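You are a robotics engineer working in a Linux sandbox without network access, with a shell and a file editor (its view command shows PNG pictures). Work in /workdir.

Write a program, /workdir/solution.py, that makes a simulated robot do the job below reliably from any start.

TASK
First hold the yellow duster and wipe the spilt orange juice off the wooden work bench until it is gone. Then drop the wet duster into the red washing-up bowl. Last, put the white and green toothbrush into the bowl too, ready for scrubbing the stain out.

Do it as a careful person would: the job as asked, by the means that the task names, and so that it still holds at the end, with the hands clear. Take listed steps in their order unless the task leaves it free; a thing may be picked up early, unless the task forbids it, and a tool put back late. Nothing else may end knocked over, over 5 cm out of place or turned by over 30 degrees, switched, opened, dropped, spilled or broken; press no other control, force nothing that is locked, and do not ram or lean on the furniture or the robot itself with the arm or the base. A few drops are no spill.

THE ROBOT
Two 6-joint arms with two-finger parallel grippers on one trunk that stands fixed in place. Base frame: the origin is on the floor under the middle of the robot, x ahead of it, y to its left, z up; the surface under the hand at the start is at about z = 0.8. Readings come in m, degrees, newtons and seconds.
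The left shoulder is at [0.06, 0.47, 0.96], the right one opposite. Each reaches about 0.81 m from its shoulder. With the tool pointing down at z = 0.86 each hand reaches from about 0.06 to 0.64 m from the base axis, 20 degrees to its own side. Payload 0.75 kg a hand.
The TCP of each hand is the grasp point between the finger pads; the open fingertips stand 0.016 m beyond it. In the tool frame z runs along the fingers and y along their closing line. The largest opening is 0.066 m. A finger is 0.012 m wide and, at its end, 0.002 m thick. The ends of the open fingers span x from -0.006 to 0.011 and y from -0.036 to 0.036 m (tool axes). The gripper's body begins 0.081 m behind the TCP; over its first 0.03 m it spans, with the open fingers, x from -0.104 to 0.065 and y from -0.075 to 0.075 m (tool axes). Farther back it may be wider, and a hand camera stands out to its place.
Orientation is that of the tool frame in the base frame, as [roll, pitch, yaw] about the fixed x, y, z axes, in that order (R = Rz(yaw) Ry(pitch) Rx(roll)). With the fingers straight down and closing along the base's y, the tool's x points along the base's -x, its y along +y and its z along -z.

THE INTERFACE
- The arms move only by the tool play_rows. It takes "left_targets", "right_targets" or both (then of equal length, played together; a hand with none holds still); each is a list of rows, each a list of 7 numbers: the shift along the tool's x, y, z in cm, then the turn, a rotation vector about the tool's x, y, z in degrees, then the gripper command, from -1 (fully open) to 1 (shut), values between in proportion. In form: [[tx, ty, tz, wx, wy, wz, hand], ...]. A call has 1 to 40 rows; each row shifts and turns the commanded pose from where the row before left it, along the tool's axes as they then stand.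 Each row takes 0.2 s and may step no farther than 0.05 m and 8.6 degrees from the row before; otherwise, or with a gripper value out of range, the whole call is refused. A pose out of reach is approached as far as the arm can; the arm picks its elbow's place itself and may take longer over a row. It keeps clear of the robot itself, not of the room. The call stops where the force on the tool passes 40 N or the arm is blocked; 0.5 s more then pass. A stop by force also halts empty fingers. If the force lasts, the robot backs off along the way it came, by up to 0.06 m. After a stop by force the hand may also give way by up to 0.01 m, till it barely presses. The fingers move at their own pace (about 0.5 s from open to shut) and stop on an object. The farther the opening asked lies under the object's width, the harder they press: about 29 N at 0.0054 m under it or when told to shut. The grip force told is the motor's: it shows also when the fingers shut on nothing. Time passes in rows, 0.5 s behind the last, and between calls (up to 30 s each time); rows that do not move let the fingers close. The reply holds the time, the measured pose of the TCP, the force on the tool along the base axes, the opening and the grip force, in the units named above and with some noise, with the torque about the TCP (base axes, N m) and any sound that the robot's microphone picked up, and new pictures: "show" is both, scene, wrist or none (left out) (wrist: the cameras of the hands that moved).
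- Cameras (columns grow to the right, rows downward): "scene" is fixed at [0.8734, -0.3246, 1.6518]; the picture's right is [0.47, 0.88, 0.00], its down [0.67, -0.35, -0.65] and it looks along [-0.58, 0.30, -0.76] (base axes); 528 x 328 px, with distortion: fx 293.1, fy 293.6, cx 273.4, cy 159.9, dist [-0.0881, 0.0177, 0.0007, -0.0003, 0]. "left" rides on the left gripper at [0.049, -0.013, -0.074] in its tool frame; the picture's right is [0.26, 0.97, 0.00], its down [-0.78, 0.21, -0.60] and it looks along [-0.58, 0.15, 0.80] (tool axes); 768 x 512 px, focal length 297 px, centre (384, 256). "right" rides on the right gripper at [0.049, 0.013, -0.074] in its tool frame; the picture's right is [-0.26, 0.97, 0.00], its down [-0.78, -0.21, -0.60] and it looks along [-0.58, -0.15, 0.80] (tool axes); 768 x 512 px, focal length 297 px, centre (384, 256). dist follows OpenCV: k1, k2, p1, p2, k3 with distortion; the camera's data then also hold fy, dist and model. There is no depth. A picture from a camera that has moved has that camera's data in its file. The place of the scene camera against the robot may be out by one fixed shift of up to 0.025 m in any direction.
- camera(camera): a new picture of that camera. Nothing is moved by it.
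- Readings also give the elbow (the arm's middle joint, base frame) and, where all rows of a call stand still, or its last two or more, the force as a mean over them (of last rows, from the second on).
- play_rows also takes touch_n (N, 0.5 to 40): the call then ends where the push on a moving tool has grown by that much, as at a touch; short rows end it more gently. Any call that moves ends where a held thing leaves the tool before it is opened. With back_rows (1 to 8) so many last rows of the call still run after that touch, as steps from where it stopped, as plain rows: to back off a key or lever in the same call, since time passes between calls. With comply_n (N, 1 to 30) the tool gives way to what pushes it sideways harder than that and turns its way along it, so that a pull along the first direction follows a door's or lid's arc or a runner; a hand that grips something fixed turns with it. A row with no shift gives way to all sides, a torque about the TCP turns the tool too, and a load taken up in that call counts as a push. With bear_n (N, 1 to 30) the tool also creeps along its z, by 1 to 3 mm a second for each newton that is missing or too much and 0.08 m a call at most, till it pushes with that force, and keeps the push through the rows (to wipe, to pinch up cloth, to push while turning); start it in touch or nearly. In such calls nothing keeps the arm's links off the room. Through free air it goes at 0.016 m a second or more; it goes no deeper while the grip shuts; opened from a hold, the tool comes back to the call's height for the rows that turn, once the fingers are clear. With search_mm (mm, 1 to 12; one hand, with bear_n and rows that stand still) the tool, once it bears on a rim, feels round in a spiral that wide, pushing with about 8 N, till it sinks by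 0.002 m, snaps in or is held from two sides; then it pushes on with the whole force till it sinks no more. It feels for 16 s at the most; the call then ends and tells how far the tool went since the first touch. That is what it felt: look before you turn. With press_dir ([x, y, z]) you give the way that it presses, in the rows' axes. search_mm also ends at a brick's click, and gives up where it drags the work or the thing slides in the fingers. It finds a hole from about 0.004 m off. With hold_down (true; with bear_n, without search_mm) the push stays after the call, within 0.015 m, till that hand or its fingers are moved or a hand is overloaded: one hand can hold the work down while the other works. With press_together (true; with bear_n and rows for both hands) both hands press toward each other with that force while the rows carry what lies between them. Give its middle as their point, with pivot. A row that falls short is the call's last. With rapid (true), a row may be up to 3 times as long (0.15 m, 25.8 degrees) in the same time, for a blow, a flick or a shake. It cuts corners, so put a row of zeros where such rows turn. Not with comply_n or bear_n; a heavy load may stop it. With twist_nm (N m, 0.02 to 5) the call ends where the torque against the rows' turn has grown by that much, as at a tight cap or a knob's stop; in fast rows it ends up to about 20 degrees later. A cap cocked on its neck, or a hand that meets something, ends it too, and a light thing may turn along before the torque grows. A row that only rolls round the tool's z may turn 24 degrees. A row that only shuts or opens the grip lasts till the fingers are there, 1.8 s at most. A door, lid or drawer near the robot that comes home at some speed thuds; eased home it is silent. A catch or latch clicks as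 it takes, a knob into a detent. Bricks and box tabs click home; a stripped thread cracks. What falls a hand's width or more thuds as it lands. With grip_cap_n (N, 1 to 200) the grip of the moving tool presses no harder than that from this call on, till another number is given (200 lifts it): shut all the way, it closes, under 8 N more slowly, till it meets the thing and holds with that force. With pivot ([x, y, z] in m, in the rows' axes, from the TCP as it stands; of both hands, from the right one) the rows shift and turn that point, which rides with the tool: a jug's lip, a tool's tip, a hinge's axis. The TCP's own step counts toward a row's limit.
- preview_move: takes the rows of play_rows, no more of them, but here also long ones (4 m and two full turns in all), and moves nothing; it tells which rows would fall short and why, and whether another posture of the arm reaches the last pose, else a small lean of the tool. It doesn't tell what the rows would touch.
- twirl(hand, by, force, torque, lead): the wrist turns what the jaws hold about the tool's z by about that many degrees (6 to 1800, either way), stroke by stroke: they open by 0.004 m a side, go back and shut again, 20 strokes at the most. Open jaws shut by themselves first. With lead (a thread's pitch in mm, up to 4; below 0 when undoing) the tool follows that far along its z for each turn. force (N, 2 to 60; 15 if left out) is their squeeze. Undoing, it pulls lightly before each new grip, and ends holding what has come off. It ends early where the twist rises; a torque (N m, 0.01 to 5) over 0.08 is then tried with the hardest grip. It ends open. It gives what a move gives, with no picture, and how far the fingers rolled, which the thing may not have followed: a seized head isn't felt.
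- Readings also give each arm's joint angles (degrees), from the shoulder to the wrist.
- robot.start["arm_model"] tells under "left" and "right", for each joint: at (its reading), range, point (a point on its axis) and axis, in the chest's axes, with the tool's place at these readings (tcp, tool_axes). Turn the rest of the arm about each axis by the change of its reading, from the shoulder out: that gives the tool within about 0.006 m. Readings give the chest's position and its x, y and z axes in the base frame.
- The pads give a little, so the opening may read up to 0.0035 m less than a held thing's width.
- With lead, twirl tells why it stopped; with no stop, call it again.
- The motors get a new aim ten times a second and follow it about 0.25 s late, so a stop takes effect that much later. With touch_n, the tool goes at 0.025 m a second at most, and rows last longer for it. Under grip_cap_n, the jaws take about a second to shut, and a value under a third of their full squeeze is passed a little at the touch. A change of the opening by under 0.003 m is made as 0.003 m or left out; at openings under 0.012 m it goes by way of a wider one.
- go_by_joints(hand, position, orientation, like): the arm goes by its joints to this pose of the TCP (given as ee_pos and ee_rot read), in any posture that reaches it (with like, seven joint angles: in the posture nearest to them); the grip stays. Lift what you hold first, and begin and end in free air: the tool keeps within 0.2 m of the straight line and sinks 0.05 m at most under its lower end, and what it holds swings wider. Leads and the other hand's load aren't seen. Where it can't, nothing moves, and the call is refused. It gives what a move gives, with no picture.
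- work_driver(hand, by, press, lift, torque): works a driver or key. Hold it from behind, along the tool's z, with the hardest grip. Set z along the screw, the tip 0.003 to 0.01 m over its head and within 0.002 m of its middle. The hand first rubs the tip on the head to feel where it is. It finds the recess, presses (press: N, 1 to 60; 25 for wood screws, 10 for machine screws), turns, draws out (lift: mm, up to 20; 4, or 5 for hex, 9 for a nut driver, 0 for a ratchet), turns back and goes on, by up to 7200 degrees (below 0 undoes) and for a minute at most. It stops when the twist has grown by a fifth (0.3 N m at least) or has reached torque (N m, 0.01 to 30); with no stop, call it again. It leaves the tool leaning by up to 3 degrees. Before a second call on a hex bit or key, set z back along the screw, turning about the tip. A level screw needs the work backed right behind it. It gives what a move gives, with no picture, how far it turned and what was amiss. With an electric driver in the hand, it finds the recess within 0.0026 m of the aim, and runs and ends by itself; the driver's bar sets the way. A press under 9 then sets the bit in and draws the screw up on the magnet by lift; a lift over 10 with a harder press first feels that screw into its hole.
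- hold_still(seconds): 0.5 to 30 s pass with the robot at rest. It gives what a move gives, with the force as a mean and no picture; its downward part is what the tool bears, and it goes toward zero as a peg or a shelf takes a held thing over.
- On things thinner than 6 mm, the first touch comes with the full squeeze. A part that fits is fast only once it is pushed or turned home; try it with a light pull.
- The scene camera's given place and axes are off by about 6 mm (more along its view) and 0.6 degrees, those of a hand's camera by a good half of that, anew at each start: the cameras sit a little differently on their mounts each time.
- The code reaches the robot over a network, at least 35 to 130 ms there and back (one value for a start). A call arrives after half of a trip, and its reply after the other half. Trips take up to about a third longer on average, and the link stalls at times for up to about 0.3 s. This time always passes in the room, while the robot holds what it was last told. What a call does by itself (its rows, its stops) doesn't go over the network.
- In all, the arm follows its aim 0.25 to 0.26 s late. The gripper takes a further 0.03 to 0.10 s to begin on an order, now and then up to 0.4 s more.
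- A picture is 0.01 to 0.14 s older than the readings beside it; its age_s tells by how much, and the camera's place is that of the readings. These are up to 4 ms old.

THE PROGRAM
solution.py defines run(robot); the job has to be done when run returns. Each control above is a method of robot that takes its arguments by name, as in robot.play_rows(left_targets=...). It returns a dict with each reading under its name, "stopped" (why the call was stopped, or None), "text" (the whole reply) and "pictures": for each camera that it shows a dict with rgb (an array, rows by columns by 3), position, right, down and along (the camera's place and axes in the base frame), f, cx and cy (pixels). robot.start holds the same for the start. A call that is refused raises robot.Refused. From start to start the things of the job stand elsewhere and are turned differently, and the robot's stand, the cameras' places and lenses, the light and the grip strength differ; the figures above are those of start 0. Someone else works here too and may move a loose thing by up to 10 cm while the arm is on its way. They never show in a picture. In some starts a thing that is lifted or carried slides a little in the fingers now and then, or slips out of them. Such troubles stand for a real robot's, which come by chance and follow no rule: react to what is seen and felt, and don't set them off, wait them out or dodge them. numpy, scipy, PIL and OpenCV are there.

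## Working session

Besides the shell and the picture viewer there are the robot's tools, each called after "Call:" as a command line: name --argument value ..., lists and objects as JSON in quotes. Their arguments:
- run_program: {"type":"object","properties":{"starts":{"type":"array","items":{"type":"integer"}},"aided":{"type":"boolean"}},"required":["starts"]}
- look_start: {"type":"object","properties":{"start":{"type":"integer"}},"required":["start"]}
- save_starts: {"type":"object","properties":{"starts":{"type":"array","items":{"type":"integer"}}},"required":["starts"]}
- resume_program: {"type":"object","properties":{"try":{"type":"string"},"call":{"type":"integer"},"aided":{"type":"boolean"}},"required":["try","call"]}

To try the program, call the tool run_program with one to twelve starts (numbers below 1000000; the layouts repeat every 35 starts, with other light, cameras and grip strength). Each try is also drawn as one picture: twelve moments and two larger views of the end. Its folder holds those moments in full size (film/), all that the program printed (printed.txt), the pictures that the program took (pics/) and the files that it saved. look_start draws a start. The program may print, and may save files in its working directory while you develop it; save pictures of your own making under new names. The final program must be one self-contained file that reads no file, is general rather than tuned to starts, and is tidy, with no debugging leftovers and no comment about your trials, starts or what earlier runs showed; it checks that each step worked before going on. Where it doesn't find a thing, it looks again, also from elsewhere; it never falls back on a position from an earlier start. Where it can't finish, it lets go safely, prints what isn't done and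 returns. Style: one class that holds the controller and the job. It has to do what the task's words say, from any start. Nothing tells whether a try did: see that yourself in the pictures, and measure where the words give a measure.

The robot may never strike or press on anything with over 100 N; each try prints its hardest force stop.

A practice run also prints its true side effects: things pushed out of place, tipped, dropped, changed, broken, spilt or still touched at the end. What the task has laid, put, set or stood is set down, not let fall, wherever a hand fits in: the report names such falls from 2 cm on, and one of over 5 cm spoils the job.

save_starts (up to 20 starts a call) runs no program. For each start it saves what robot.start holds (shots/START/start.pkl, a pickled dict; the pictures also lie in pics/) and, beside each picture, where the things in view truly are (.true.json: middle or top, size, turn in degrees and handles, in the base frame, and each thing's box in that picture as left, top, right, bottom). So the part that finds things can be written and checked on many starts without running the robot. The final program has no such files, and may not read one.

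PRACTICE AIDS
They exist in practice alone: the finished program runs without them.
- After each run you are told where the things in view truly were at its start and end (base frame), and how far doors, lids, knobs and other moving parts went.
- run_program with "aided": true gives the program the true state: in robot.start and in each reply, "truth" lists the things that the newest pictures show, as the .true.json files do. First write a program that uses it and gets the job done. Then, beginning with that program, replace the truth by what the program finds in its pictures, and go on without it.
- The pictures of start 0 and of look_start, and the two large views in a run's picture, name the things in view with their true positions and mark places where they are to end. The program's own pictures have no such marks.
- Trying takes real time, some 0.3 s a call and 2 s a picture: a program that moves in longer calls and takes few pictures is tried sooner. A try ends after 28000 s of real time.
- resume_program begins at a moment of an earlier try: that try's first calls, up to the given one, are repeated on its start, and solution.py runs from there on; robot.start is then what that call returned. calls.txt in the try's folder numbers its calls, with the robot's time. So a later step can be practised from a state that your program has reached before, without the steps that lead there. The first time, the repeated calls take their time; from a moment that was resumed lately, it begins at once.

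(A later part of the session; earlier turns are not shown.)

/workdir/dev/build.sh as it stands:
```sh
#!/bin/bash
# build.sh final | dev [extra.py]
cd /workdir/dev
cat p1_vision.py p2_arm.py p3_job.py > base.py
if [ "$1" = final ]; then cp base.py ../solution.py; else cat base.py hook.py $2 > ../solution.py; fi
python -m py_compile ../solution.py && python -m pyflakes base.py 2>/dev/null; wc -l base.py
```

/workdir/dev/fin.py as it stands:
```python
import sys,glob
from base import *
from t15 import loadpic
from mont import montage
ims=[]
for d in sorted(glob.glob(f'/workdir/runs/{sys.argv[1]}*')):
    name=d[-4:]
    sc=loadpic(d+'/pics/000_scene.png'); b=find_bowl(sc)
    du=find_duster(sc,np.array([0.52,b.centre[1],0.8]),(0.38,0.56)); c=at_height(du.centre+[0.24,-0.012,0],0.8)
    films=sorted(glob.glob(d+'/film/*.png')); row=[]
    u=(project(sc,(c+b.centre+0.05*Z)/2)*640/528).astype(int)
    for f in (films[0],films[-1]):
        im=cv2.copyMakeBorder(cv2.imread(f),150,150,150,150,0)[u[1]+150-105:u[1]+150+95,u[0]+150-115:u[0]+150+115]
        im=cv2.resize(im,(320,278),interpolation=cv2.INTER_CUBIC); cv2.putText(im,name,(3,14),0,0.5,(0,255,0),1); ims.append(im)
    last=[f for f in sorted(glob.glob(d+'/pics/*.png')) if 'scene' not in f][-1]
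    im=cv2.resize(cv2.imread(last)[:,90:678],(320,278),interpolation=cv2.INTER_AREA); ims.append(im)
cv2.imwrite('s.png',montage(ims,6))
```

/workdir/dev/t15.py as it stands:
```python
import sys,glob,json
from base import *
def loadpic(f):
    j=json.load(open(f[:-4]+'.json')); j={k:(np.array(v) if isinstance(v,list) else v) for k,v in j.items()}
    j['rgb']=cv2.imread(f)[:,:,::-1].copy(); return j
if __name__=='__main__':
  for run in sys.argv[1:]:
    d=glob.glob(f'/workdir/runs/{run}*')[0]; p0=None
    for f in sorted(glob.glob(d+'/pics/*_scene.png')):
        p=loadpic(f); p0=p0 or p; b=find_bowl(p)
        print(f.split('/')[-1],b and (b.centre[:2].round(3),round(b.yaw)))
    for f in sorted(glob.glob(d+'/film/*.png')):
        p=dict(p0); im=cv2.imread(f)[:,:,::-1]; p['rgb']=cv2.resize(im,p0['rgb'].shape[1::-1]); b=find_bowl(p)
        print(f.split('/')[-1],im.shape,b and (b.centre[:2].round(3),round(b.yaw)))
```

View /workdir/runs/039_start1449/film.png

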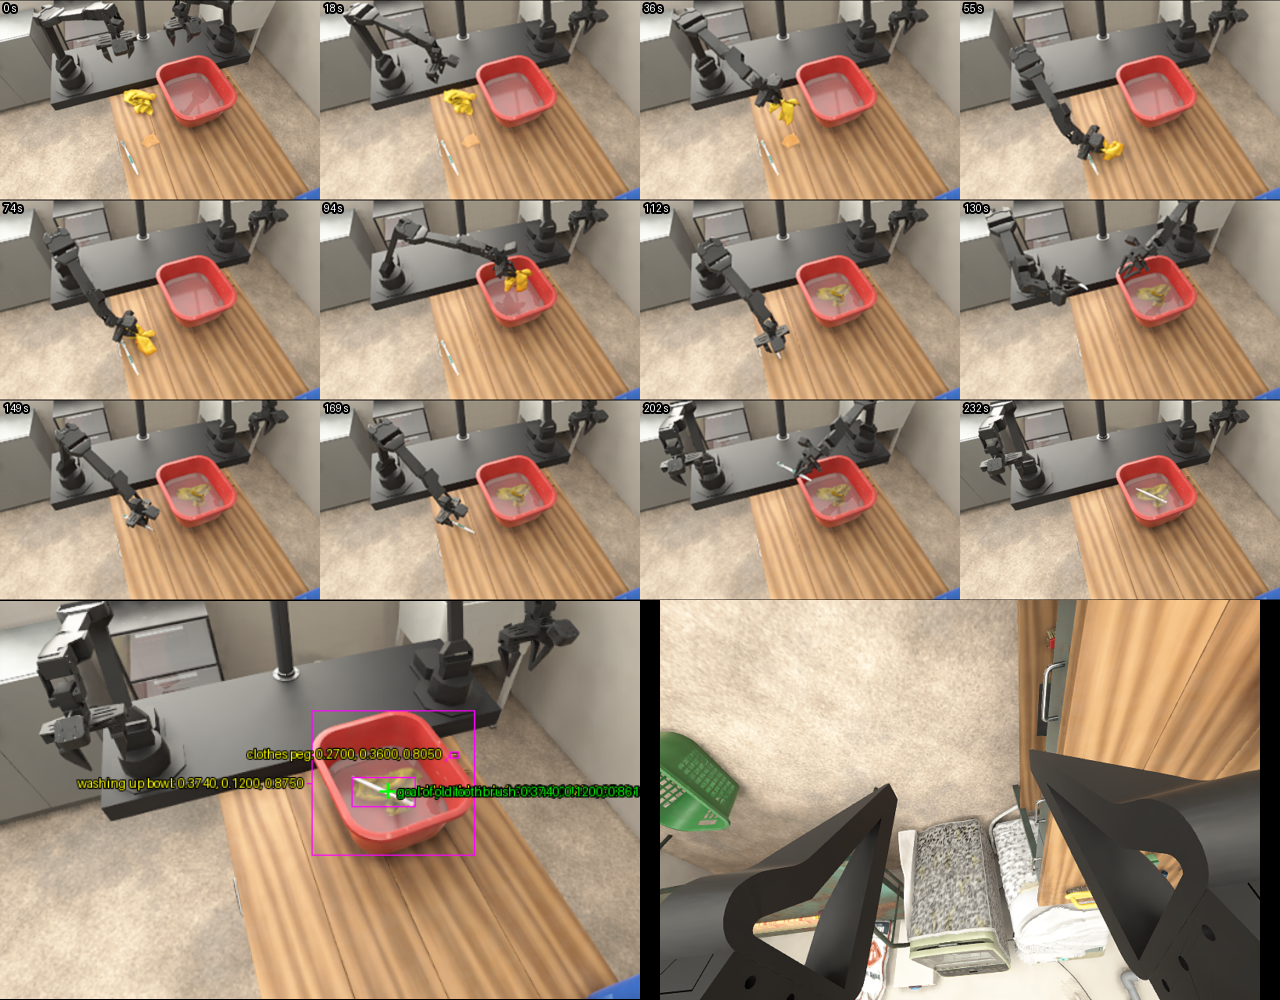

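```bash
cd /workdir/dev; ./build.sh final; cp ../solution.py final_v7.py; md5sum ../solution.py; diff final_v6.py final_v7.py; awk 'length>120' ../solution.py | wc -l
```

```text
1275 base.py
38ffcf4a6bcfa868df26d2e453b924e6  ../solution.py
351a352
>     changed *= 0.6 + 0.4 * ramp(np.minimum(before, after)[..., 1], 70, 110)     # the dark hand moves as well
364c365
<     return poses[-1].axes @ (trust * shifts[score.argmax()]) if score.max() > 0.2 else None
---
>     return poses[-1].axes @ (trust * shifts[score.argmax()]) if score.max() > 0.4 else None
531a533
>         self.handovers = 0                      # how many have been begun
984,988c986,987
<     def retrace(self, brush, grasp, leeway, tip=None):
<         """Move the toothbrush's known line onto what the hand's camera shows, if that is near enough.
< 
<         Also gives where its far end shows, for comparison at the next look.
<         """
---
>     def retrace(self, brush, tip, grasp, leeway):
>         """Move the toothbrush's known line and far tip onto what the hand's camera shows, if that is near."""
994,998c993,995
<         centre = seen.centre + middle * seen.axis
<         astray = abs(middle - known) > 0.03 or abs(middle) + length / 2 > BRUSH_LENGTH / 2 + 0.055
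<         if far is not None:
<             expected, tolerance = (centre + BRUSH_LENGTH / 2 * seen.axis, 0.055) if tip is None else (tip, 0.03)
<             astray |= np.linalg.norm(far - expected) > tolerance
---
>         far = tip if far is None else far
>         astray = (abs(middle - known) > 0.03 or np.linalg.norm(far - tip) > 0.035
>                   or abs(middle) + length / 2 > BRUSH_LENGTH / 2 + 0.055)
1004c1001
<         return Brush(centre, seen.axis), tip if far is None else far
---
>         return Brush(seen.centre + middle * seen.axis, seen.axis), far
1010c1007
<         brush, tip = self.retrace(brush, grasp, 0.03)
---
>         brush, tip = self.retrace(brush, brush.centre + BRUSH_LENGTH / 2 * brush.axis, grasp, 0.03)
1013c1010
<         brush, tip = self.retrace(brush, grasp, 0.015, tip)
---
>         brush, tip = self.retrace(brush, tip, grasp, 0.015)
1021c1018
<             self.retrace(brush, grasp, 0.012, tip)
---
>             self.retrace(brush, tip, grasp, 0.012)
1052a1050,1060
>     def set_down(self, hand):
>         """Lay what a hand holds on the bench by the spill's place, or else in the bowl."""
>         spot = at_height(self.spill.centre - 0.05 * X, BRUSH_Z)
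>         pose = self.plan_laying(hand, spot, range(0, 360, 20), (-15, 0, 15), 0.17) or self.plan_into_bowl(hand)
>         if pose is None:
>             raise Setback("there is no place to set it down")
>         self.travel(hand, drawn_back(pose, 0.17))
>         self.lay(hand, pose)
>         self.back_off(hand, 0.17)
>         self.grip(hand, FULL_OPENING)
> 
1146a1155,1156
>         if shift is None and self.handovers == 1:       # once it has been taken afresh, the readings will do
>             raise Setback("the toothbrush doesn't stick out where it should")
1163a1174
>         self.handovers += 1
1189a1201,1202
>         if self.handovers and self.hand in self.grasp:  # it wasn't taken over, so the hold is in doubt
>             self.set_down(self.hand)
1228d1240
<         """Set down whatever is still held, on the bench or else in the bowl."""
1230,1231d1241
<             spot = at_height(self.spill.centre - 0.05 * X, BRUSH_Z)
<             pose = self.plan_laying(hand, spot, range(0, 360, 20), (-15, 0, 15), 0.17) or self.plan_into_bowl(hand)
1233,1235c1243
<                 if pose:
<                     self.travel(hand, drawn_back(pose, 0.17))
<                     self.lay(hand, pose)
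---
>                 self.set_down(hand)
0
```

Call:
run_program --starts '[1470,1473,1476,1479,1482,1484,1487,1490,1493,1496,1499,1502]'

```text
start 1470: the program ran to its end; ended at 135 s after 95 calls; force stops 0; side effects: none; picture: runs/040_start1470/film.png
truly, at the start (base frame, m): yellow duster middle [0.291, -0.143, 0.814], its own corners [[0.394, -0.111, 0.802], [0.368, -0.18, 0.81], [0.176, -0.209, 0.788], [0.276, -0.047, 0.801]], 32% lying open; washing up bowl middle [0.36, 0.116, 0.875], turned -177.0 degrees; old toothbrush middle [0.536, -0.24, 0.808], turned -11.0 degrees; clothes peg middle [0.27, 0.36, 0.805], turned -111.0 degrees; clothes peg middle [0.34, 0.356, 0.805], turned -103.0 degrees; clothes peg middle [0.41, 0.352, 0.805], turned -75.0 degrees
truly, at the end (base frame, m): yellow duster middle [0.382, 0.093, 0.825], its own corners [[0.426, 0.147, 0.809], [0.394, 0.036, 0.818], [0.362, 0.03, 0.805], [0.339, 0.18, 0.812]], 24% lying open; washing up bowl middle [0.36, 0.115, 0.875], turned -177.0 degrees; old toothbrush middle [0.353, 0.089, 0.854], turned 1.0 degrees; clothes peg middle [0.27, 0.36, 0.805], turned -111.0 degrees; clothes peg middle [0.34, 0.356, 0.805], turned -103.0 degrees; clothes peg middle [0.41, 0.352, 0.805], turned -75.0 degrees
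truly, parts that move: left bench drawer slides from 0 (shut) to 320 (open) mm: 0 at the start, 0 to 0 on the way, 0 at the end; middle bench drawer slides from 0 (shut) to 320 (open) mm: 0 at the start, 0 to 0 on the way, 0 at the end
Done: wipe up the juice
Done: drop the duster into the bowl
Done: put the toothbrush into the bowl

start 1473: the program ran to its end; ended at 175 s after 112 calls; force stops 0; side effects: none; picture: runs/040_start1473/film.png
truly, at the start (base frame, m): yellow duster middle [0.391, -0.093, 0.814], its own corners [[0.494, -0.061, 0.802], [0.468, -0.13, 0.81], [0.276, -0.159, 0.788], [0.376, 0.003, 0.801]], 32% lying open; washing up bowl middle [0.548, 0.175, 0.875], turned -179.0 degrees; old toothbrush middle [0.699, -0.198, 0.808], turned -1.0 degrees
truly, at the end (base frame, m): yellow duster middle [0.542, 0.122, 0.825], its own corners [[0.627, 0.163, 0.821], [0.572, 0.109, 0.807], [0.528, 0.12, 0.805], [0.544, 0.188, 0.806]], 22% lying open; washing up bowl middle [0.548, 0.175, 0.875], turned -179.0 degrees; old toothbrush middle [0.551, 0.178, 0.851], turned -180.0 degrees; clothes peg middle [0.37, 0.41, 0.805], turned -111.0 degrees; clothes peg middle [0.44, 0.406, 0.805], turned -103.0 degrees; clothes peg middle [0.51, 0.402, 0.805], turned -75.0 degrees
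truly, parts that move: left bench drawer slides from 0 (shut) to 320 (open) mm: 0 at the start, 0 to 0 on the way, 0 at the end; middle bench drawer slides from 0 (shut) to 320 (open) mm: 0 at the start, 0 to 0 on the way, 0 at the end
Done: wipe up the juice
Done: drop the duster into the bowl
Done: put the toothbrush into the bowl

start 1476: the program ran to its end; ended at 196 s after 133 calls; force stops 0; side effects: none; picture: runs/040_start1476/film.png
truly, at the start (base frame, m): yellow duster middle [0.341, -0.093, 0.814], its own corners [[0.444, -0.061, 0.802], [0.418, -0.13, 0.81], [0.226, -0.159, 0.788], [0.326, 0.003, 0.801]], 32% lying open; washing up bowl middle [0.476, 0.184, 0.875], turned 1.0 degrees; old toothbrush middle [0.677, -0.163, 0.808], turned -83.0 degrees; clothes peg middle [0.32, 0.41, 0.805], turned -111.0 degrees; clothes peg middle [0.39, 0.406, 0.805], turned -103.0 degrees
truly, at the end (base frame, m): yellow duster middle [0.487, 0.133, 0.822], its own corners [[0.543, 0.092, 0.837], [0.475, 0.127, 0.808], [0.455, 0.086, 0.805], [0.5, 0.211, 0.805]], 26% lying open; washing up bowl middle [0.476, 0.184, 0.875], turned 1.0 degrees; old toothbrush middle [0.486, 0.156, 0.851], turned -45.0 degrees
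truly, parts that move: left bench drawer slides from 0 (shut) to 320 (open) mm: 0 at the start, 0 to 0 on the way, 0 at the end; middle bench drawer slides from 0 (shut) to 320 (open) mm: 0 at the start, 0 to 0 on the way, 0 at the end
Done: wipe up the juice
Done: drop the duster into the bowl
Done: put the toothbrush into the bowl

start 1479: the program ran to its end; ended at 162 s after 111 calls; force stops 0; side effects: none; picture: runs/040_start1479/film.png
truly, at the start (base frame, m): yellow duster middle [0.391, -0.093, 0.814], its own corners [[0.494, -0.061, 0.802], [0.468, -0.13, 0.81], [0.276, -0.159, 0.788], [0.376, 0.003, 0.801]], 32% lying open; washing up bowl middle [0.52, 0.17, 0.875], turned -90.0 degrees; old toothbrush middle [0.649, -0.175, 0.808], turned -3.0 degrees
truly, at the end (base frame, m): washing up bowl middle [0.52, 0.17, 0.875], turned -90.0 degrees; old toothbrush middle [0.542, 0.172, 0.852], turned 130.0 degrees; clothes peg middle [0.37, 0.41, 0.805], turned -111.0 degrees; clothes peg middle [0.44, 0.406, 0.805], turned -103.0 degrees; clothes peg middle [0.51, 0.402, 0.805], turned -75.0 degrees
truly, parts that move: left bench drawer slides from 0 (shut) to 320 (open) mm: 0 at the start, 0 to 0 on the way, 0 at the end; middle bench drawer slides from 0 (shut) to 320 (open) mm: 0 at the start, 0 to 0 on the way, 0 at the end
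Done: wipe up the juice
Done: drop the duster into the bowl
Done: put the toothbrush into the bowl

start 1482: the program ran to its end; ended at 187 s after 130 calls; force stops 0; side effects: none; picture: runs/040_start1482/film.png
truly, at the start (base frame, m): yellow duster middle [0.291, -0.143, 0.814], its own corners [[0.394, -0.111, 0.802], [0.368, -0.18, 0.81], [0.176, -0.209, 0.788], [0.276, -0.047, 0.801]], 32% lying open; washing up bowl middle [0.42, 0.12, 0.875], turned -90.0 degrees; old toothbrush middle [0.653, -0.217, 0.808], turned 75.0 degrees; clothes peg middle [0.27, 0.36, 0.805], turned -111.0 degrees
truly, at the end (base frame, m): yellow duster middle [0.393, 0.185, 0.827], its own corners [[0.436, 0.167, 0.811], [0.428, 0.165, 0.805], [0.376, 0.141, 0.805], [0.355, 0.235, 0.807]], 23% lying open; washing up bowl middle [0.42, 0.12, 0.875], turned -90.0 degrees; old toothbrush middle [0.41, 0.135, 0.85], turned 72.0 degrees
truly, parts that move: left bench drawer slides from 0 (shut) to 320 (open) mm: 0 at the start, 0 to 0 on the way, 0 at the end; middle bench drawer slides from 0 (shut) to 320 (open) mm: 0 at the start, 0 to 0 on the way, 0 at the end
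Done: wipe up the juice
Done: drop the duster into the bowl
Setback: the toothbrush is no longer where it was seen
Done: put the toothbrush into the bowl

start 1484: the program ran to its end; ended at 175 s after 110 calls; force stops 0; side effects: none; picture: runs/040_start1484/film.png
truly, at the start (base frame, m): yellow duster middle [0.291, -0.143, 0.814], its own corners [[0.394, -0.111, 0.802], [0.368, -0.18, 0.81], [0.176, -0.209, 0.788], [0.276, -0.047, 0.801]], 32% lying open; washing up bowl middle [0.374, 0.12, 0.875], turned 3.0 degrees; old toothbrush middle [0.572, -0.264, 0.808], turned -169.0 degrees
truly, at the end (base frame, m): yellow duster middle [0.371, 0.151, 0.822], its own corners [[0.412, 0.12, 0.805], [0.358, 0.141, 0.81], [0.301, 0.065, 0.81], [0.302, 0.236, 0.813]], 25% lying open; washing up bowl middle [0.374, 0.12, 0.875], turned 3.0 degrees; old toothbrush middle [0.352, 0.117, 0.851], turned 36.0 degrees
truly, parts that move: left bench drawer slides from 0 (shut) to 320 (open) mm: 0 at the start, 0 to 0 on the way, 0 at the end; middle bench drawer slides from 0 (shut) to 320 (open) mm: 0 at the start, 0 to 0 on the way, 0 at the end
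Done: wipe up the juice
Done: drop the duster into the bowl
Done: put the toothbrush into the bowl

start 1487: the program ran to its end; ended at 193 s after 122 calls; force stops 0; side effects: none; picture: runs/040_start1487/film.png
truly, at the start (base frame, m): yellow duster middle [0.291, -0.143, 0.814], its own corners [[0.394, -0.111, 0.802], [0.368, -0.18, 0.81], [0.176, -0.209, 0.788], [0.276, -0.047, 0.801]], 32% lying open; washing up bowl middle [0.42, 0.12, 0.875], turned -90.0 degrees; old toothbrush middle [0.637, -0.265, 0.808], turned -29.0 degrees; clothes peg middle [0.27, 0.36, 0.805], turned -111.0 degrees
truly, at the end (base frame, m): yellow duster middle [0.431, 0.118, 0.824], its own corners [[0.474, 0.068, 0.805], [0.436, 0.131, 0.809], [0.379, 0.016, 0.811], [0.395, 0.214, 0.808]], 27% lying open; washing up bowl middle [0.42, 0.12, 0.875], turned -90.0 degrees; old toothbrush middle [0.394, 0.126, 0.85], turned 59.0 degrees
truly, parts that move: left bench drawer slides from 0 (shut) to 320 (open) mm: 0 at the start, 0 to 0 on the way, 0 at the end; middle bench drawer slides from 0 (shut) to 320 (open) mm: 0 at the start, 0 to 0 on the way, 0 at the end
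Done: wipe up the juice
Done: drop the duster into the bowl
Setback: the toothbrush is no longer where it was seen
Done: put the toothbrush into the bowl

start 1490: the program ran to its end; ended at 172 s after 130 calls; force stops 0; side effects: none; picture: runs/040_start1490/film.png
truly, at the start (base frame, m): yellow duster middle [0.291, -0.193, 0.814], its own corners [[0.394, -0.161, 0.802], [0.368, -0.23, 0.81], [0.176, -0.259, 0.788], [0.276, -0.097, 0.801]], 32% lying open; washing up bowl middle [0.462, 0.06, 0.875], turned 2.0 degrees; old toothbrush middle [0.467, -0.333, 0.808], turned 9.0 degrees; clothes peg middle [0.27, 0.31, 0.805], turned -111.0 degrees; clothes peg middle [0.34, 0.306, 0.805], turned -103.0 degrees; clothes peg middle [0.41, 0.302, 0.805], turned -75.0 degrees
truly, at the end (base frame, m): yellow duster middle [0.454, 0.08, 0.823], its own corners [[0.514, 0.044, 0.807], [0.451, 0.041, 0.812], [0.389, 0.008, 0.812], [0.417, 0.148, 0.805]], 22% lying open; washing up bowl middle [0.462, 0.06, 0.875], turned 2.0 degrees; old toothbrush middle [0.438, 0.066, 0.851], turned 10.0 degrees; clothes peg middle [0.27, 0.31, 0.805], turned -111.0 degrees; clothes peg middle [0.34, 0.306, 0.805], turned -103.0 degrees; clothes peg middle [0.41, 0.302, 0.805], turned -75.0 degrees
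truly, parts that move: left bench drawer slides from 0 (shut) to 320 (open) mm: 0 at the start, 0 to 0 on the way, 0 at the end
Done: wipe up the juice
Done: drop the duster into the bowl
Setback: the toothbrush is no longer where it was seen
Setback: the toothbrush has slipped out
Done: put the toothbrush into the bowl

start 1493: the program ran to its end; ended at 171 s after 110 calls; force stops 0; side effects: none; picture: runs/040_start1493/film.png
truly, at the start (base frame, m): yellow duster middle [0.291, -0.093, 0.814], its own corners [[0.394, -0.061, 0.802], [0.368, -0.13, 0.81], [0.176, -0.159, 0.788], [0.276, 0.003, 0.801]], 32% lying open; washing up bowl middle [0.42, 0.17, 0.875], turned -90.0 degrees; old toothbrush middle [0.525, -0.202, 0.808], turned -158.0 degrees; clothes peg middle [0.27, 0.41, 0.805], turned -111.0 degrees
truly, at the end (base frame, m): yellow duster middle [0.444, 0.178, 0.822], its own corners [[0.489, 0.161, 0.807], [0.43, 0.146, 0.806], [0.393, 0.15, 0.805], [0.396, 0.256, 0.805]], 21% lying open; washing up bowl middle [0.42, 0.17, 0.875], turned -90.0 degrees; old toothbrush middle [0.401, 0.158, 0.851], turned -121.0 degrees
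truly, parts that move: left bench drawer slides from 0 (shut) to 320 (open) mm: 0 at the start, 0 to 0 on the way, 0 at the end; middle bench drawer slides from 0 (shut) to 320 (open) mm: 0 at the start, 0 to 0 on the way, 0 at the end
Done: wipe up the juice
Done: drop the duster into the bowl
Done: put the toothbrush into the bowl

start 1496: the program ran to its end; ended at 165 s after 109 calls; force stops 0; side effects: none; picture: runs/040_start1496/film.png
truly, at the start (base frame, m): yellow duster middle [0.291, -0.093, 0.814], its own corners [[0.394, -0.061, 0.802], [0.368, -0.13, 0.81], [0.176, -0.159, 0.788], [0.276, 0.003, 0.801]], 32% lying open; washing up bowl middle [0.397, 0.164, 0.875], turned -2.0 degrees; old toothbrush middle [0.645, -0.241, 0.808], turned -175.0 degrees; clothes peg middle [0.27, 0.41, 0.805], turned -111.0 degrees
truly, at the end (base frame, m): yellow duster middle [0.405, 0.162, 0.822], its own corners [[0.456, 0.159, 0.807], [0.418, 0.119, 0.806], [0.371, 0.127, 0.805], [0.38, 0.236, 0.808]], 21% lying open; washing up bowl middle [0.397, 0.164, 0.875], turned -2.0 degrees; old toothbrush middle [0.4, 0.128, 0.851], turned -39.0 degrees
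truly, parts that move: left bench drawer slides from 0 (shut) to 320 (open) mm: 0 at the start, 0 to 0 on the way, 0 at the end; middle bench drawer slides from 0 (shut) to 320 (open) mm: 0 at the start, 0 to 0 on the way, 0 at the end
Done: wipe up the juice
Done: drop the duster into the bowl
Done: put the toothbrush into the bowl

start 1499: the program ran to its end; ended at 166 s after 108 calls; force stops 0; side effects: none; picture: runs/040_start1499/film.png
truly, at the start (base frame, m): yellow duster middle [0.291, -0.143, 0.814], its own corners [[0.394, -0.111, 0.802], [0.368, -0.18, 0.81], [0.176, -0.209, 0.788], [0.276, -0.047, 0.801]], 32% lying open; washing up bowl middle [0.412, 0.131, 0.875], turned 0.0 degrees; old toothbrush middle [0.574, -0.252, 0.808], turned -177.0 degrees; clothes peg middle [0.27, 0.36, 0.805], turned -111.0 degrees; clothes peg middle [0.34, 0.356, 0.805], turned -103.0 degrees; clothes peg middle [0.41, 0.352, 0.805], turned -75.0 degrees
truly, at the end (base frame, m): yellow duster middle [0.429, 0.153, 0.824], its own corners [[0.5, 0.224, 0.847], [0.478, 0.139, 0.805], [0.388, 0.126, 0.805], [0.366, 0.229, 0.812]], 23% lying open; washing up bowl middle [0.412, 0.131, 0.875], turned 0.0 degrees; old toothbrush middle [0.416, 0.151, 0.851], turned 6.0 degrees; clothes peg middle [0.27, 0.36, 0.805], turned -111.0 degrees; clothes peg middle [0.34, 0.356, 0.805], turned -103.0 degrees; clothes peg middle [0.41, 0.352, 0.805], turned -75.0 degrees
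truly, parts that move: left bench drawer slides from 0 (shut) to 320 (open) mm: 0 at the start, 0 to 0 on the way, 0 at the end; middle bench drawer slides from 0 (shut) to 320 (open) mm: 0 at the start, 0 to 0 on the way, 0 at the end
Done: wipe up the juice
Done: drop the duster into the bowl
Done: put the toothbrush into the bowl

start 1502: the program ran to its end; ended at 174 s after 109 calls; force stops 0; side effects: none; picture: runs/040_start1502/film.png
truly, at the start (base frame, m): yellow duster middle [0.341, -0.143, 0.814], its own corners [[0.444, -0.111, 0.802], [0.418, -0.18, 0.81], [0.226, -0.209, 0.788], [0.326, -0.047, 0.801]], 32% lying open; washing up bowl middle [0.511, 0.107, 0.875], turned -179.0 degrees; old toothbrush middle [0.661, -0.231, 0.808], turned -97.0 degrees; clothes peg middle [0.32, 0.36, 0.805], turned -111.0 degrees; clothes peg middle [0.39, 0.356, 0.805], turned -103.0 degrees
truly, at the end (base frame, m): yellow duster middle [0.497, 0.134, 0.829], its own corners [[0.547, 0.207, 0.805], [0.517, 0.143, 0.808], [0.438, 0.104, 0.805], [0.452, 0.2, 0.805]], 23% lying open; washing up bowl middle [0.511, 0.107, 0.875], turned -179.0 degrees; old toothbrush middle [0.496, 0.102, 0.851], turned -3.0 degrees; clothes peg middle [0.32, 0.36, 0.805], turned -111.0 degrees; clothes peg middle [0.39, 0.356, 0.805], turned -103.0 degrees; clothes peg middle [0.46, 0.352, 0.805], turned -75.0 degrees
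truly, parts that move: left bench drawer slides from 0 (shut) to 320 (open) mm: 0 at the start, 0 to 0 on the way, 0 at the end; middle bench drawer slides from 0 (shut) to 320 (open) mm: 0 at the start, 0 to 0 on the way, 0 at the end
Done: wipe up the juice
Done: drop the duster into the bowl
Done: put the toothbrush into the bowl
```

```bash
cd /workdir/dev; python fin.py 040
```

```text
(no output)
```

View /workdir/dev/s.png

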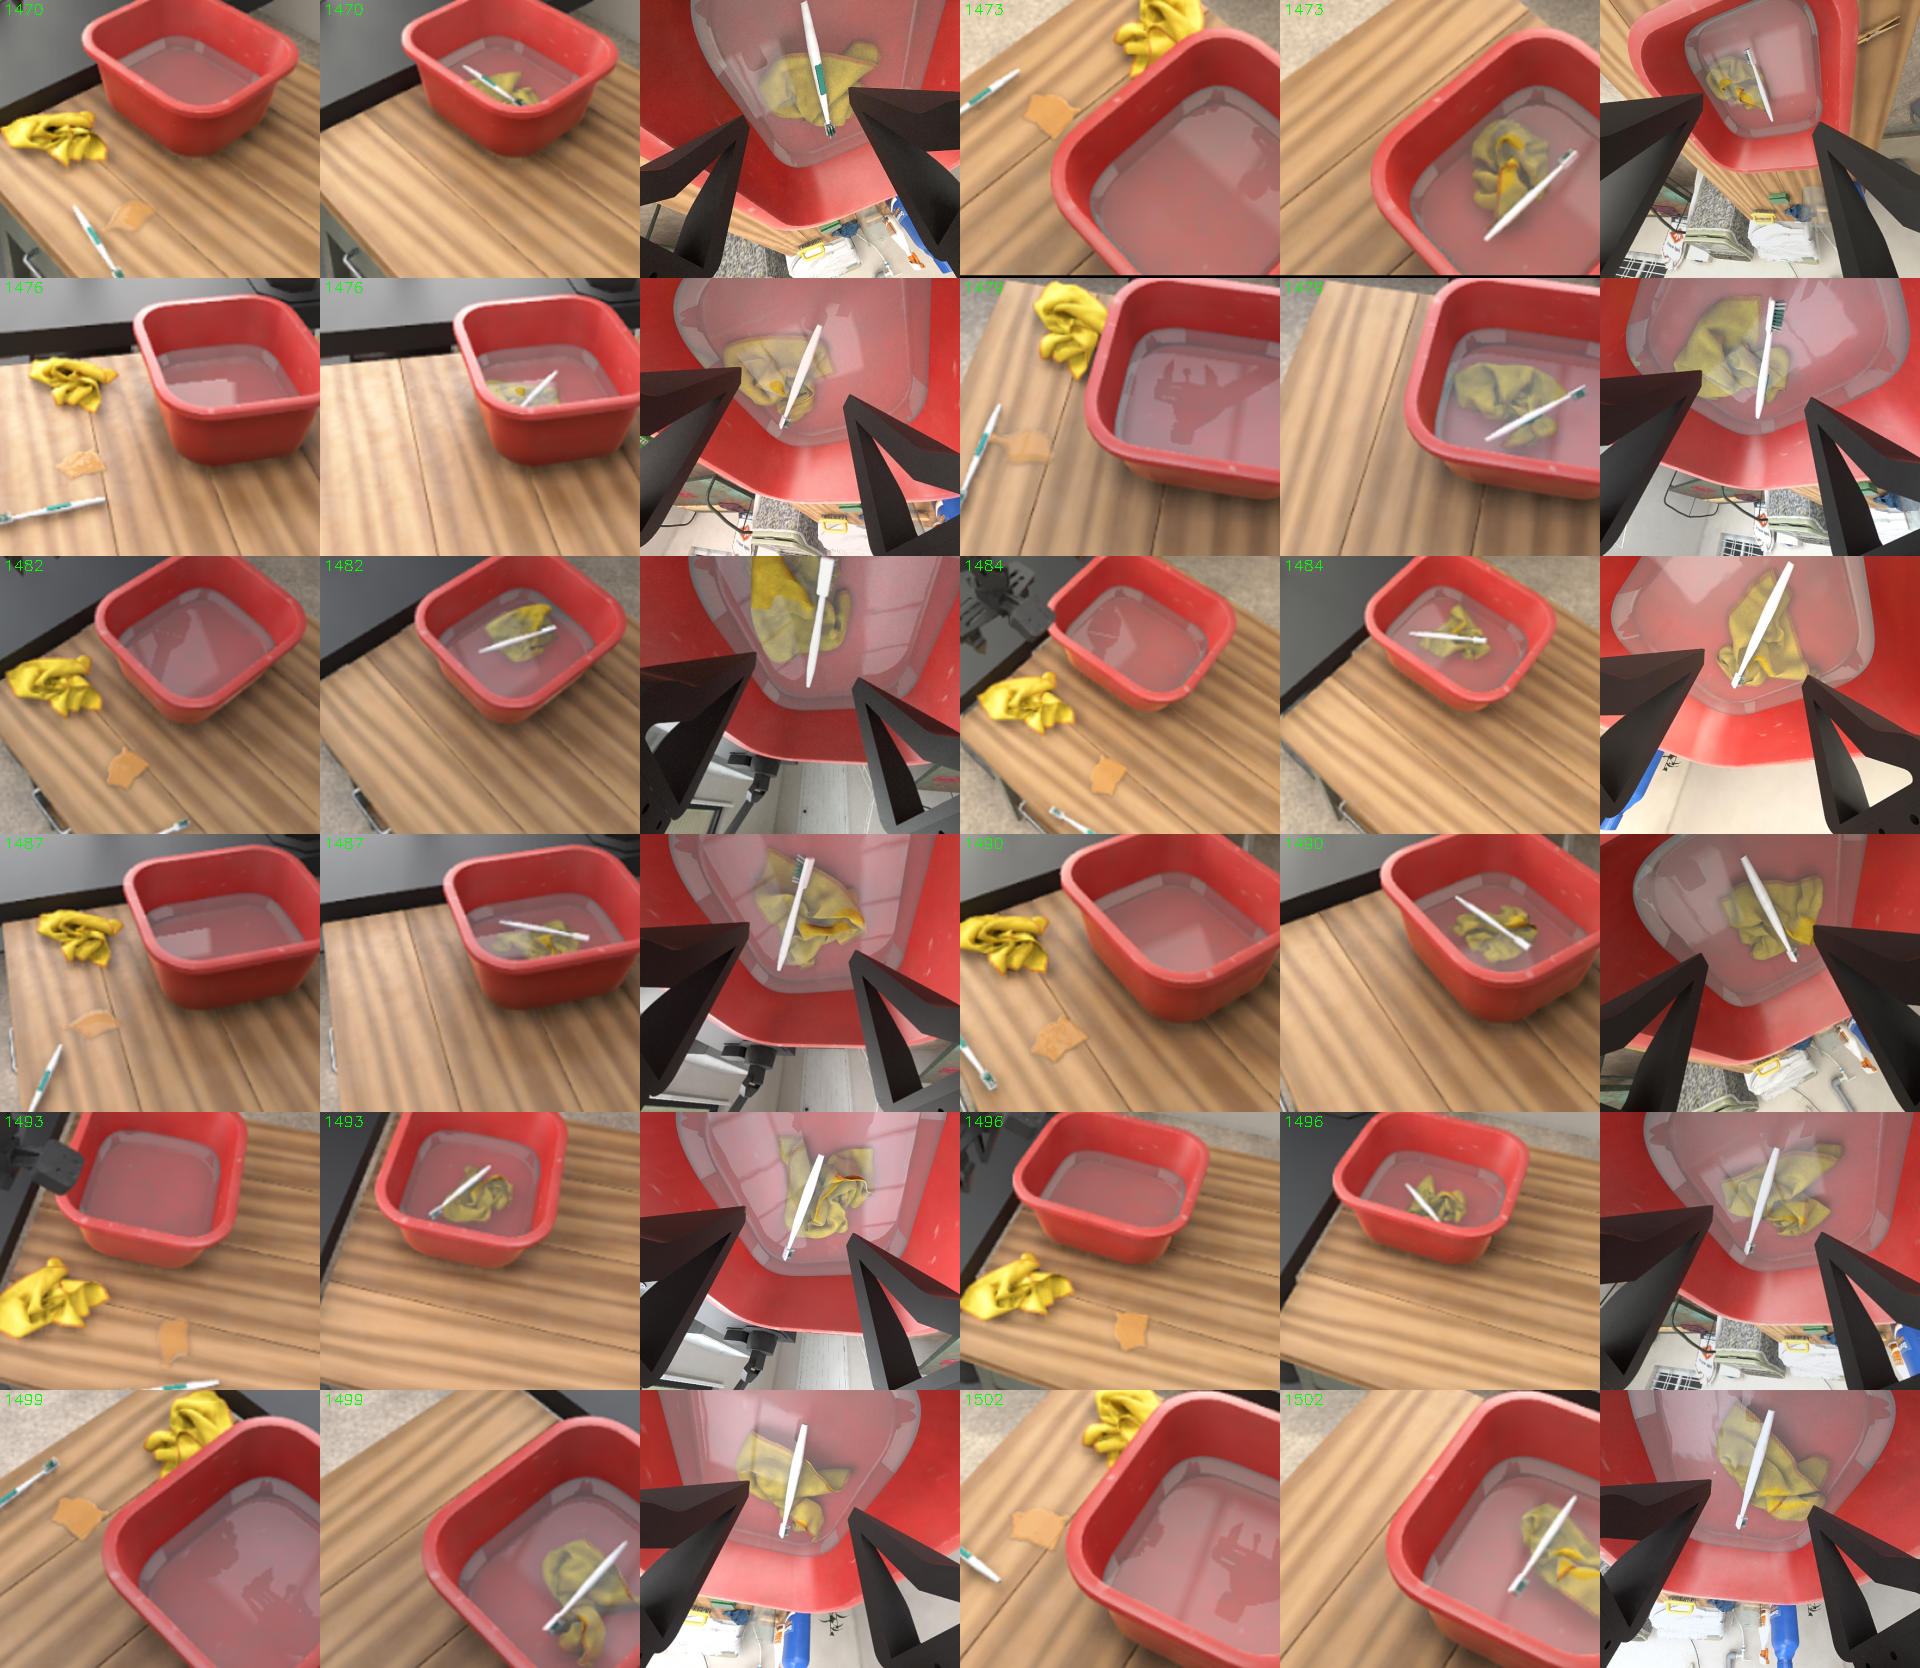

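Call:
run_program --starts '[1471,1474,1477,1480,1483,1486,1489,1492,1495,1498,1501,1504]'

```text
start 1471: the program ran to its end; ended at 165 s after 109 calls; force stops 0; side effects: none; picture: runs/041_start1471/film.png
truly, at the start (base frame, m): yellow duster middle [0.291, -0.093, 0.814], its own corners [[0.394, -0.061, 0.802], [0.368, -0.13, 0.81], [0.176, -0.159, 0.788], [0.276, 0.003, 0.801]], 32% lying open; washing up bowl middle [0.368, 0.185, 0.875], turned 3.0 degrees; old toothbrush middle [0.649, -0.194, 0.808], turned 167.0 degrees; clothes peg middle [0.27, 0.41, 0.805], turned -111.0 degrees
truly, at the end (base frame, m): yellow duster middle [0.373, 0.214, 0.828], its own corners [[0.412, 0.248, 0.805], [0.414, 0.191, 0.807], [0.336, 0.144, 0.805], [0.336, 0.281, 0.807]], 21% lying open; washing up bowl middle [0.368, 0.185, 0.875], turned 3.0 degrees; old toothbrush middle [0.383, 0.164, 0.851], turned -143.0 degrees
truly, parts that move: left bench drawer slides from 0 (shut) to 320 (open) mm: 0 at the start, 0 to 0 on the way, 0 at the end; middle bench drawer slides from 0 (shut) to 320 (open) mm: 0 at the start, 0 to 0 on the way, 0 at the end
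Done: wipe up the juice
Done: drop the duster into the bowl
Done: put the toothbrush into the bowl

start 1474: the program ran to its end; ended at 175 s after 110 calls; force stops 0; side effects: none; picture: runs/041_start1474/film.png
truly, at the start (base frame, m): yellow duster middle [0.291, -0.143, 0.814], its own corners [[0.394, -0.111, 0.802], [0.368, -0.18, 0.81], [0.176, -0.209, 0.788], [0.276, -0.047, 0.801]], 32% lying open; washing up bowl middle [0.42, 0.12, 0.875], turned -90.0 degrees; old toothbrush middle [0.676, -0.226, 0.808], turned -137.0 degrees; clothes peg middle [0.27, 0.36, 0.805], turned -111.0 degrees; clothes peg middle [0.34, 0.356, 0.805], turned -103.0 degrees; clothes peg middle [0.41, 0.352, 0.805], turned -75.0 degrees
truly, at the end (base frame, m): yellow duster middle [0.418, 0.153, 0.824], its own corners [[0.462, 0.2, 0.805], [0.488, 0.12, 0.808], [0.363, 0.106, 0.81], [0.33, 0.207, 0.805]], 22% lying open; washing up bowl middle [0.42, 0.12, 0.875], turned -90.0 degrees; old toothbrush middle [0.443, 0.137, 0.852], turned -65.0 degrees; clothes peg middle [0.27, 0.36, 0.805], turned -111.0 degrees; clothes peg middle [0.34, 0.356, 0.805], turned -103.0 degrees; clothes peg middle [0.41, 0.352, 0.805], turned -75.0 degrees
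truly, parts that move: middle bench drawer slides from 0 (shut) to 320 (open) mm: 0 at the start, 0 to 0 on the way, 0 at the end
Done: wipe up the juice
Done: drop the duster into the bowl
Done: put the toothbrush into the bowl

start 1477: the program ran to its end; ended at 170 s after 111 calls; force stops 0; side effects: none; picture: runs/041_start1477/film.png
truly, at the start (base frame, m): yellow duster middle [0.291, -0.093, 0.814], its own corners [[0.394, -0.061, 0.802], [0.368, -0.13, 0.81], [0.176, -0.159, 0.788], [0.276, 0.003, 0.801]], 32% lying open; washing up bowl middle [0.42, 0.17, 0.875], turned -90.0 degrees; old toothbrush middle [0.485, -0.226, 0.808], turned 15.0 degrees; clothes peg middle [0.27, 0.41, 0.805], turned -111.0 degrees; clothes peg middle [0.34, 0.406, 0.805], turned -103.0 degrees
truly, at the end (base frame, m): yellow duster middle [0.403, 0.198, 0.824], its own corners [[0.472, 0.162, 0.837], [0.43, 0.147, 0.806], [0.353, 0.125, 0.805], [0.348, 0.292, 0.807]], 24% lying open; washing up bowl middle [0.42, 0.17, 0.875], turned -90.0 degrees; old toothbrush middle [0.401, 0.184, 0.851], turned 66.0 degrees; clothes peg middle [0.27, 0.41, 0.805], turned -111.0 degrees; clothes peg middle [0.34, 0.406, 0.805], turned -103.0 degrees; clothes peg middle [0.41, 0.402, 0.805], turned -75.0 degrees
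truly, parts that move: left bench drawer slides from 0 (shut) to 320 (open) mm: 0 at the start, 0 to 0 on the way, 0 at the end
Done: wipe up the juice
Done: drop the duster into the bowl
Done: put the toothbrush into the bowl

start 1480: the program ran to its end; ended at 162 s after 111 calls; force stops 1, the hardest at 40 N; side effects: none; picture: runs/041_start1480/film.png
truly, at the start (base frame, m): yellow duster middle [0.341, -0.143, 0.814], its own corners [[0.444, -0.111, 0.802], [0.418, -0.18, 0.81], [0.226, -0.209, 0.788], [0.326, -0.047, 0.801]], 32% lying open; washing up bowl middle [0.47, 0.12, 0.875], turned -90.0 degrees; old toothbrush middle [0.679, -0.233, 0.808], turned 169.0 degrees; clothes peg middle [0.32, 0.36, 0.805], turned -111.0 degrees
truly, at the end (base frame, m): yellow duster middle [0.481, 0.115, 0.825], its own corners [[0.577, 0.152, 0.806], [0.454, 0.117, 0.805], [0.406, 0.069, 0.814], [0.454, 0.198, 0.812]], 21% lying open; washing up bowl middle [0.47, 0.12, 0.875], turned -90.0 degrees; old toothbrush middle [0.494, 0.144, 0.851], turned -57.0 degrees
truly, parts that move: left bench drawer slides from 0 (shut) to 320 (open) mm: 0 at the start, 0 to 0 on the way, 0 at the end; middle bench drawer slides from 0 (shut) to 320 (open) mm: 0 at the start, 0 to 0 on the way, 0 at the end
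Done: wipe up the juice
Done: drop the duster into the bowl
Done: put the toothbrush into the bowl

start 1483: the program ran to its end; ended at 173 s after 125 calls; force stops 0; side effects: none; picture: runs/041_start1483/film.png
truly, at the start (base frame, m): yellow duster middle [0.291, -0.043, 0.814], its own corners [[0.394, -0.011, 0.802], [0.368, -0.08, 0.81], [0.176, -0.109, 0.788], [0.276, 0.053, 0.801]], 32% lying open; washing up bowl middle [0.42, 0.22, 0.875], turned -90.0 degrees; old toothbrush middle [0.66, -0.145, 0.808], turned -1.0 degrees
truly, at the end (base frame, m): yellow duster middle [0.395, 0.225, 0.823], its own corners [[0.454, 0.207, 0.805], [0.406, 0.203, 0.805], [0.363, 0.135, 0.805], [0.371, 0.341, 0.814]], 27% lying open; washing up bowl middle [0.42, 0.22, 0.875], turned -90.0 degrees; old toothbrush middle [0.388, 0.231, 0.851], turned 53.0 degrees; clothes peg middle [0.34, 0.456, 0.805], turned -103.0 degrees; clothes peg middle [0.41, 0.452, 0.805], turned -75.0 degrees
truly, parts that move: left bench drawer slides from 0 (shut) to 320 (open) mm: 0 at the start, 0 to 0 on the way, 0 at the end; middle bench drawer slides from 0 (shut) to 320 (open) mm: 0 at the start, 0 to 0 on the way, 0 at the end
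Done: wipe up the juice
Done: drop the duster into the bowl
Setback: the toothbrush is no longer where it was seen
Done: put the toothbrush into the bowl

start 1486: the program ran to its end; ended at 178 s after 112 calls; force stops 0; side effects: none; picture: runs/041_start1486/film.png
truly, at the start (base frame, m): yellow duster middle [0.291, -0.093, 0.814], its own corners [[0.394, -0.061, 0.802], [0.368, -0.13, 0.81], [0.176, -0.159, 0.788], [0.276, 0.003, 0.801]], 32% lying open; washing up bowl middle [0.42, 0.17, 0.875], turned -90.0 degrees; old toothbrush middle [0.657, -0.189, 0.808], turned 177.0 degrees; clothes peg middle [0.27, 0.41, 0.805], turned -111.0 degrees
truly, at the end (base frame, m): yellow duster middle [0.425, 0.179, 0.824], its own corners [[0.486, 0.131, 0.827], [0.407, 0.144, 0.806], [0.373, 0.1, 0.805], [0.396, 0.245, 0.806]], 20% lying open; washing up bowl middle [0.42, 0.17, 0.875], turned -90.0 degrees; old toothbrush middle [0.431, 0.18, 0.852], turned -60.0 degrees; clothes peg middle [0.27, 0.41, 0.805], turned -111.0 degrees
truly, parts that move: left bench drawer slides from 0 (shut) to 320 (open) mm: 0 at the start, 0 to 0 on the way, 0 at the end; middle bench drawer slides from 0 (shut) to 320 (open) mm: 0 at the start, 0 to 0 on the way, 0 at the end
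Done: wipe up the juice
Done: drop the duster into the bowl
Done: put the toothbrush into the bowl

start 1489: the program ran to its end; ended at 166 s after 107 calls; force stops 0; side effects: none; picture: runs/041_start1489/film.png
truly, at the start (base frame, m): yellow duster middle [0.291, -0.043, 0.814], its own corners [[0.394, -0.011, 0.802], [0.368, -0.08, 0.81], [0.176, -0.109, 0.788], [0.276, 0.053, 0.801]], 32% lying open; washing up bowl middle [0.42, 0.22, 0.875], turned -90.0 degrees; old toothbrush middle [0.602, -0.064, 0.808], turned -94.0 degrees; clothes peg middle [0.27, 0.46, 0.805], turned -111.0 degrees
truly, at the end (base frame, m): yellow duster middle [0.42, 0.22, 0.824], its own corners [[0.446, 0.21, 0.805], [0.414, 0.163, 0.806], [0.389, 0.232, 0.805], [0.449, 0.242, 0.805]], 19% lying open; washing up bowl middle [0.42, 0.22, 0.875], turned -90.0 degrees; old toothbrush middle [0.446, 0.233, 0.851], turned -60.0 degrees
truly, parts that move: left bench drawer slides from 0 (shut) to 320 (open) mm: 0 at the start, 0 to 0 on the way, 0 at the end; middle bench drawer slides from 0 (shut) to 320 (open) mm: 0 at the start, 0 to 0 on the way, 0 at the end
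Done: wipe up the juice
Done: drop the duster into the bowl
Done: put the toothbrush into the bowl

start 1492: the program ran to its end; ended at 171 s after 110 calls; force stops 0; side effects: none; picture: runs/041_start1492/film.png
truly, at the start (base frame, m): yellow duster middle [0.341, -0.143, 0.814], its own corners [[0.444, -0.111, 0.802], [0.418, -0.18, 0.81], [0.226, -0.209, 0.788], [0.326, -0.047, 0.801]], 32% lying open; washing up bowl middle [0.575, 0.13, 0.875], turned -177.0 degrees; old toothbrush middle [0.703, -0.246, 0.808], turned -127.0 degrees; clothes peg middle [0.32, 0.36, 0.805], turned -111.0 degrees; clothes peg middle [0.39, 0.356, 0.805], turned -103.0 degrees
truly, at the end (base frame, m): yellow duster middle [0.572, 0.1, 0.825], its own corners [[0.596, 0.032, 0.841], [0.529, 0.082, 0.808], [0.485, 0.047, 0.812], [0.625, 0.176, 0.806]], 21% lying open; washing up bowl middle [0.575, 0.13, 0.875], turned -177.0 degrees; old toothbrush middle [0.559, 0.14, 0.853], turned -6.0 degrees; clothes peg middle [0.32, 0.36, 0.805], turned -111.0 degrees; clothes peg middle [0.39, 0.356, 0.805], turned -103.0 degrees
truly, parts that move: left bench drawer slides from 0 (shut) to 320 (open) mm: 0 at the start, 0 to 0 on the way, 0 at the end; middle bench drawer slides from 0 (shut) to 320 (open) mm: 0 at the start, 0 to 0 on the way, 0 at the end
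Done: wipe up the juice
Done: drop the duster into the bowl
Done: put the toothbrush into the bowl

start 1495: the program ran to its end; ended at 148 s after 96 calls; force stops 0; side effects: none; picture: runs/041_start1495/film.png
truly, at the start (base frame, m): yellow duster middle [0.291, 0.507, 0.814], its own corners [[0.394, 0.539, 0.802], [0.368, 0.47, 0.81], [0.176, 0.441, 0.788], [0.276, 0.603, 0.801]], 32% lying open; washing up bowl middle [0.42, 0.77, 0.875], turned -90.0 degrees; old toothbrush middle [0.634, 0.498, 0.808], turned -75.0 degrees
truly, at the end (base frame, m): yellow duster middle [0.415, 0.761, 0.824], its own corners [[0.479, 0.748, 0.818], [0.421, 0.736, 0.805], [0.369, 0.716, 0.805], [0.41, 0.846, 0.805]], 22% lying open; washing up bowl middle [0.42, 0.77, 0.875], turned -90.0 degrees; old toothbrush middle [0.421, 0.742, 0.851], turned -54.0 degrees
Done: wipe up the juice
Done: drop the duster into the bowl
Done: put the toothbrush into the bowl

start 1498: the program ran to its end; ended at 207 s after 146 calls; force stops 0; side effects: none; picture: runs/041_start1498/film.png
truly, at the start (base frame, m): yellow duster middle [0.291, -0.093, 0.814], its own corners [[0.394, -0.061, 0.802], [0.368, -0.13, 0.81], [0.176, -0.159, 0.788], [0.276, 0.003, 0.801]], 32% lying open; washing up bowl middle [0.426, 0.182, 0.875], turned -1.0 degrees; old toothbrush middle [0.646, -0.181, 0.808], turned -80.0 degrees
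truly, at the end (base frame, m): yellow duster middle [0.418, 0.177, 0.828], its own corners [[0.411, 0.241, 0.807], [0.392, 0.133, 0.805], [0.344, 0.185, 0.805], [0.452, 0.191, 0.812]], 19% lying open; washing up bowl middle [0.426, 0.182, 0.875], turned -1.0 degrees; old toothbrush middle [0.407, 0.143, 0.851], turned -37.0 degrees
truly, parts that move: left bench drawer slides from 0 (shut) to 320 (open) mm: 0 at the start, 0 to 0 on the way, 0 at the end; middle bench drawer slides from 0 (shut) to 320 (open) mm: 0 at the start, 0 to 0 on the way, 0 at the end
Done: wipe up the juice
Done: drop the duster into the bowl
Setback: the toothbrush is no longer where it was seen
Done: put the toothbrush into the bowl

start 1501: the program ran to its end; ended at 155 s after 98 calls; force stops 0; side effects: none; picture: runs/041_start1501/film.png
truly, at the start (base frame, m): yellow duster middle [0.291, -0.193, 0.814], its own corners [[0.394, -0.161, 0.802], [0.368, -0.23, 0.81], [0.176, -0.259, 0.788], [0.276, -0.097, 0.801]], 32% lying open; washing up bowl middle [0.42, 0.07, 0.875], turned -90.0 degrees; old toothbrush middle [0.658, -0.225, 0.808], turned -105.0 degrees; clothes peg middle [0.41, 0.302, 0.805], turned -75.0 degrees; clothes peg middle [0.34, 0.306, 0.805], turned -103.0 degrees; clothes peg middle [0.27, 0.31, 0.805], turned -111.0 degrees
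truly, at the end (base frame, m): yellow duster middle [0.413, 0.072, 0.821], its own corners [[0.399, 0.089, 0.807], [0.408, 0.066, 0.805], [0.36, -0.02, 0.809], [0.368, 0.138, 0.805]], 22% lying open; washing up bowl middle [0.42, 0.07, 0.875], turned -90.0 degrees; old toothbrush middle [0.419, 0.082, 0.851], turned -114.0 degrees; clothes peg middle [0.27, 0.31, 0.805], turned -111.0 degrees; clothes peg middle [0.34, 0.306, 0.805], turned -103.0 degrees; clothes peg middle [0.41, 0.302, 0.805], turned -75.0 degrees
truly, parts that move: middle bench drawer slides from 0 (shut) to 320 (open) mm: 0 at the start, 0 to 0 on the way, 0 at the end
Done: wipe up the juice
Done: drop the duster into the bowl
Done: put the toothbrush into the bowl

start 1504: the program ran to its end; ended at 194 s after 123 calls; force stops 0; side effects: none; picture: runs/041_start1504/film.png
truly, at the start (base frame, m): yellow duster middle [0.291, -0.093, 0.814], its own corners [[0.394, -0.061, 0.802], [0.368, -0.13, 0.81], [0.176, -0.159, 0.788], [0.276, 0.003, 0.801]], 32% lying open; washing up bowl middle [0.42, 0.17, 0.875], turned -90.0 degrees; old toothbrush middle [0.668, -0.17, 0.808], turned -6.0 degrees; clothes peg middle [0.27, 0.41, 0.805], turned -111.0 degrees; clothes peg middle [0.34, 0.406, 0.805], turned -103.0 degrees
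truly, at the end (base frame, m): yellow duster middle [0.417, 0.171, 0.824], its own corners [[0.433, 0.121, 0.824], [0.395, 0.14, 0.818], [0.386, 0.069, 0.817], [0.407, 0.28, 0.813]], 24% lying open; washing up bowl middle [0.42, 0.17, 0.875], turned -90.0 degrees; old toothbrush middle [0.396, 0.179, 0.851], turned 56.0 degrees; clothes peg middle [0.27, 0.41, 0.805], turned -111.0 degrees; clothes peg middle [0.34, 0.406, 0.805], turned -103.0 degrees; clothes peg middle [0.41, 0.402, 0.805], turned -75.0 degrees
truly, parts that move: middle bench drawer slides from 0 (shut) to 320 (open) mm: 0 at the start, 0 to 0 on the way, 0 at the end; left bench drawer slides from 0 (shut) to 320 (open) mm: 0 at the start, 0 to 0 on the way, 0 at the end
Done: wipe up the juice
Done: drop the duster into the bowl
Setback: the toothbrush is no longer where it was seen
Done: put the toothbrush into the bowl
```

```bash
cd /workdir/dev; python fin.py 041; md5sum ../solution.py final_v7.py; ls ../runs | tail -3
```

```text
38ffcf4a6bcfa868df26d2e453b924e6  ../solution.py
38ffcf4a6bcfa868df26d2e453b924e6  final_v7.py
041_start1498
041_start1501
041_start1504
```

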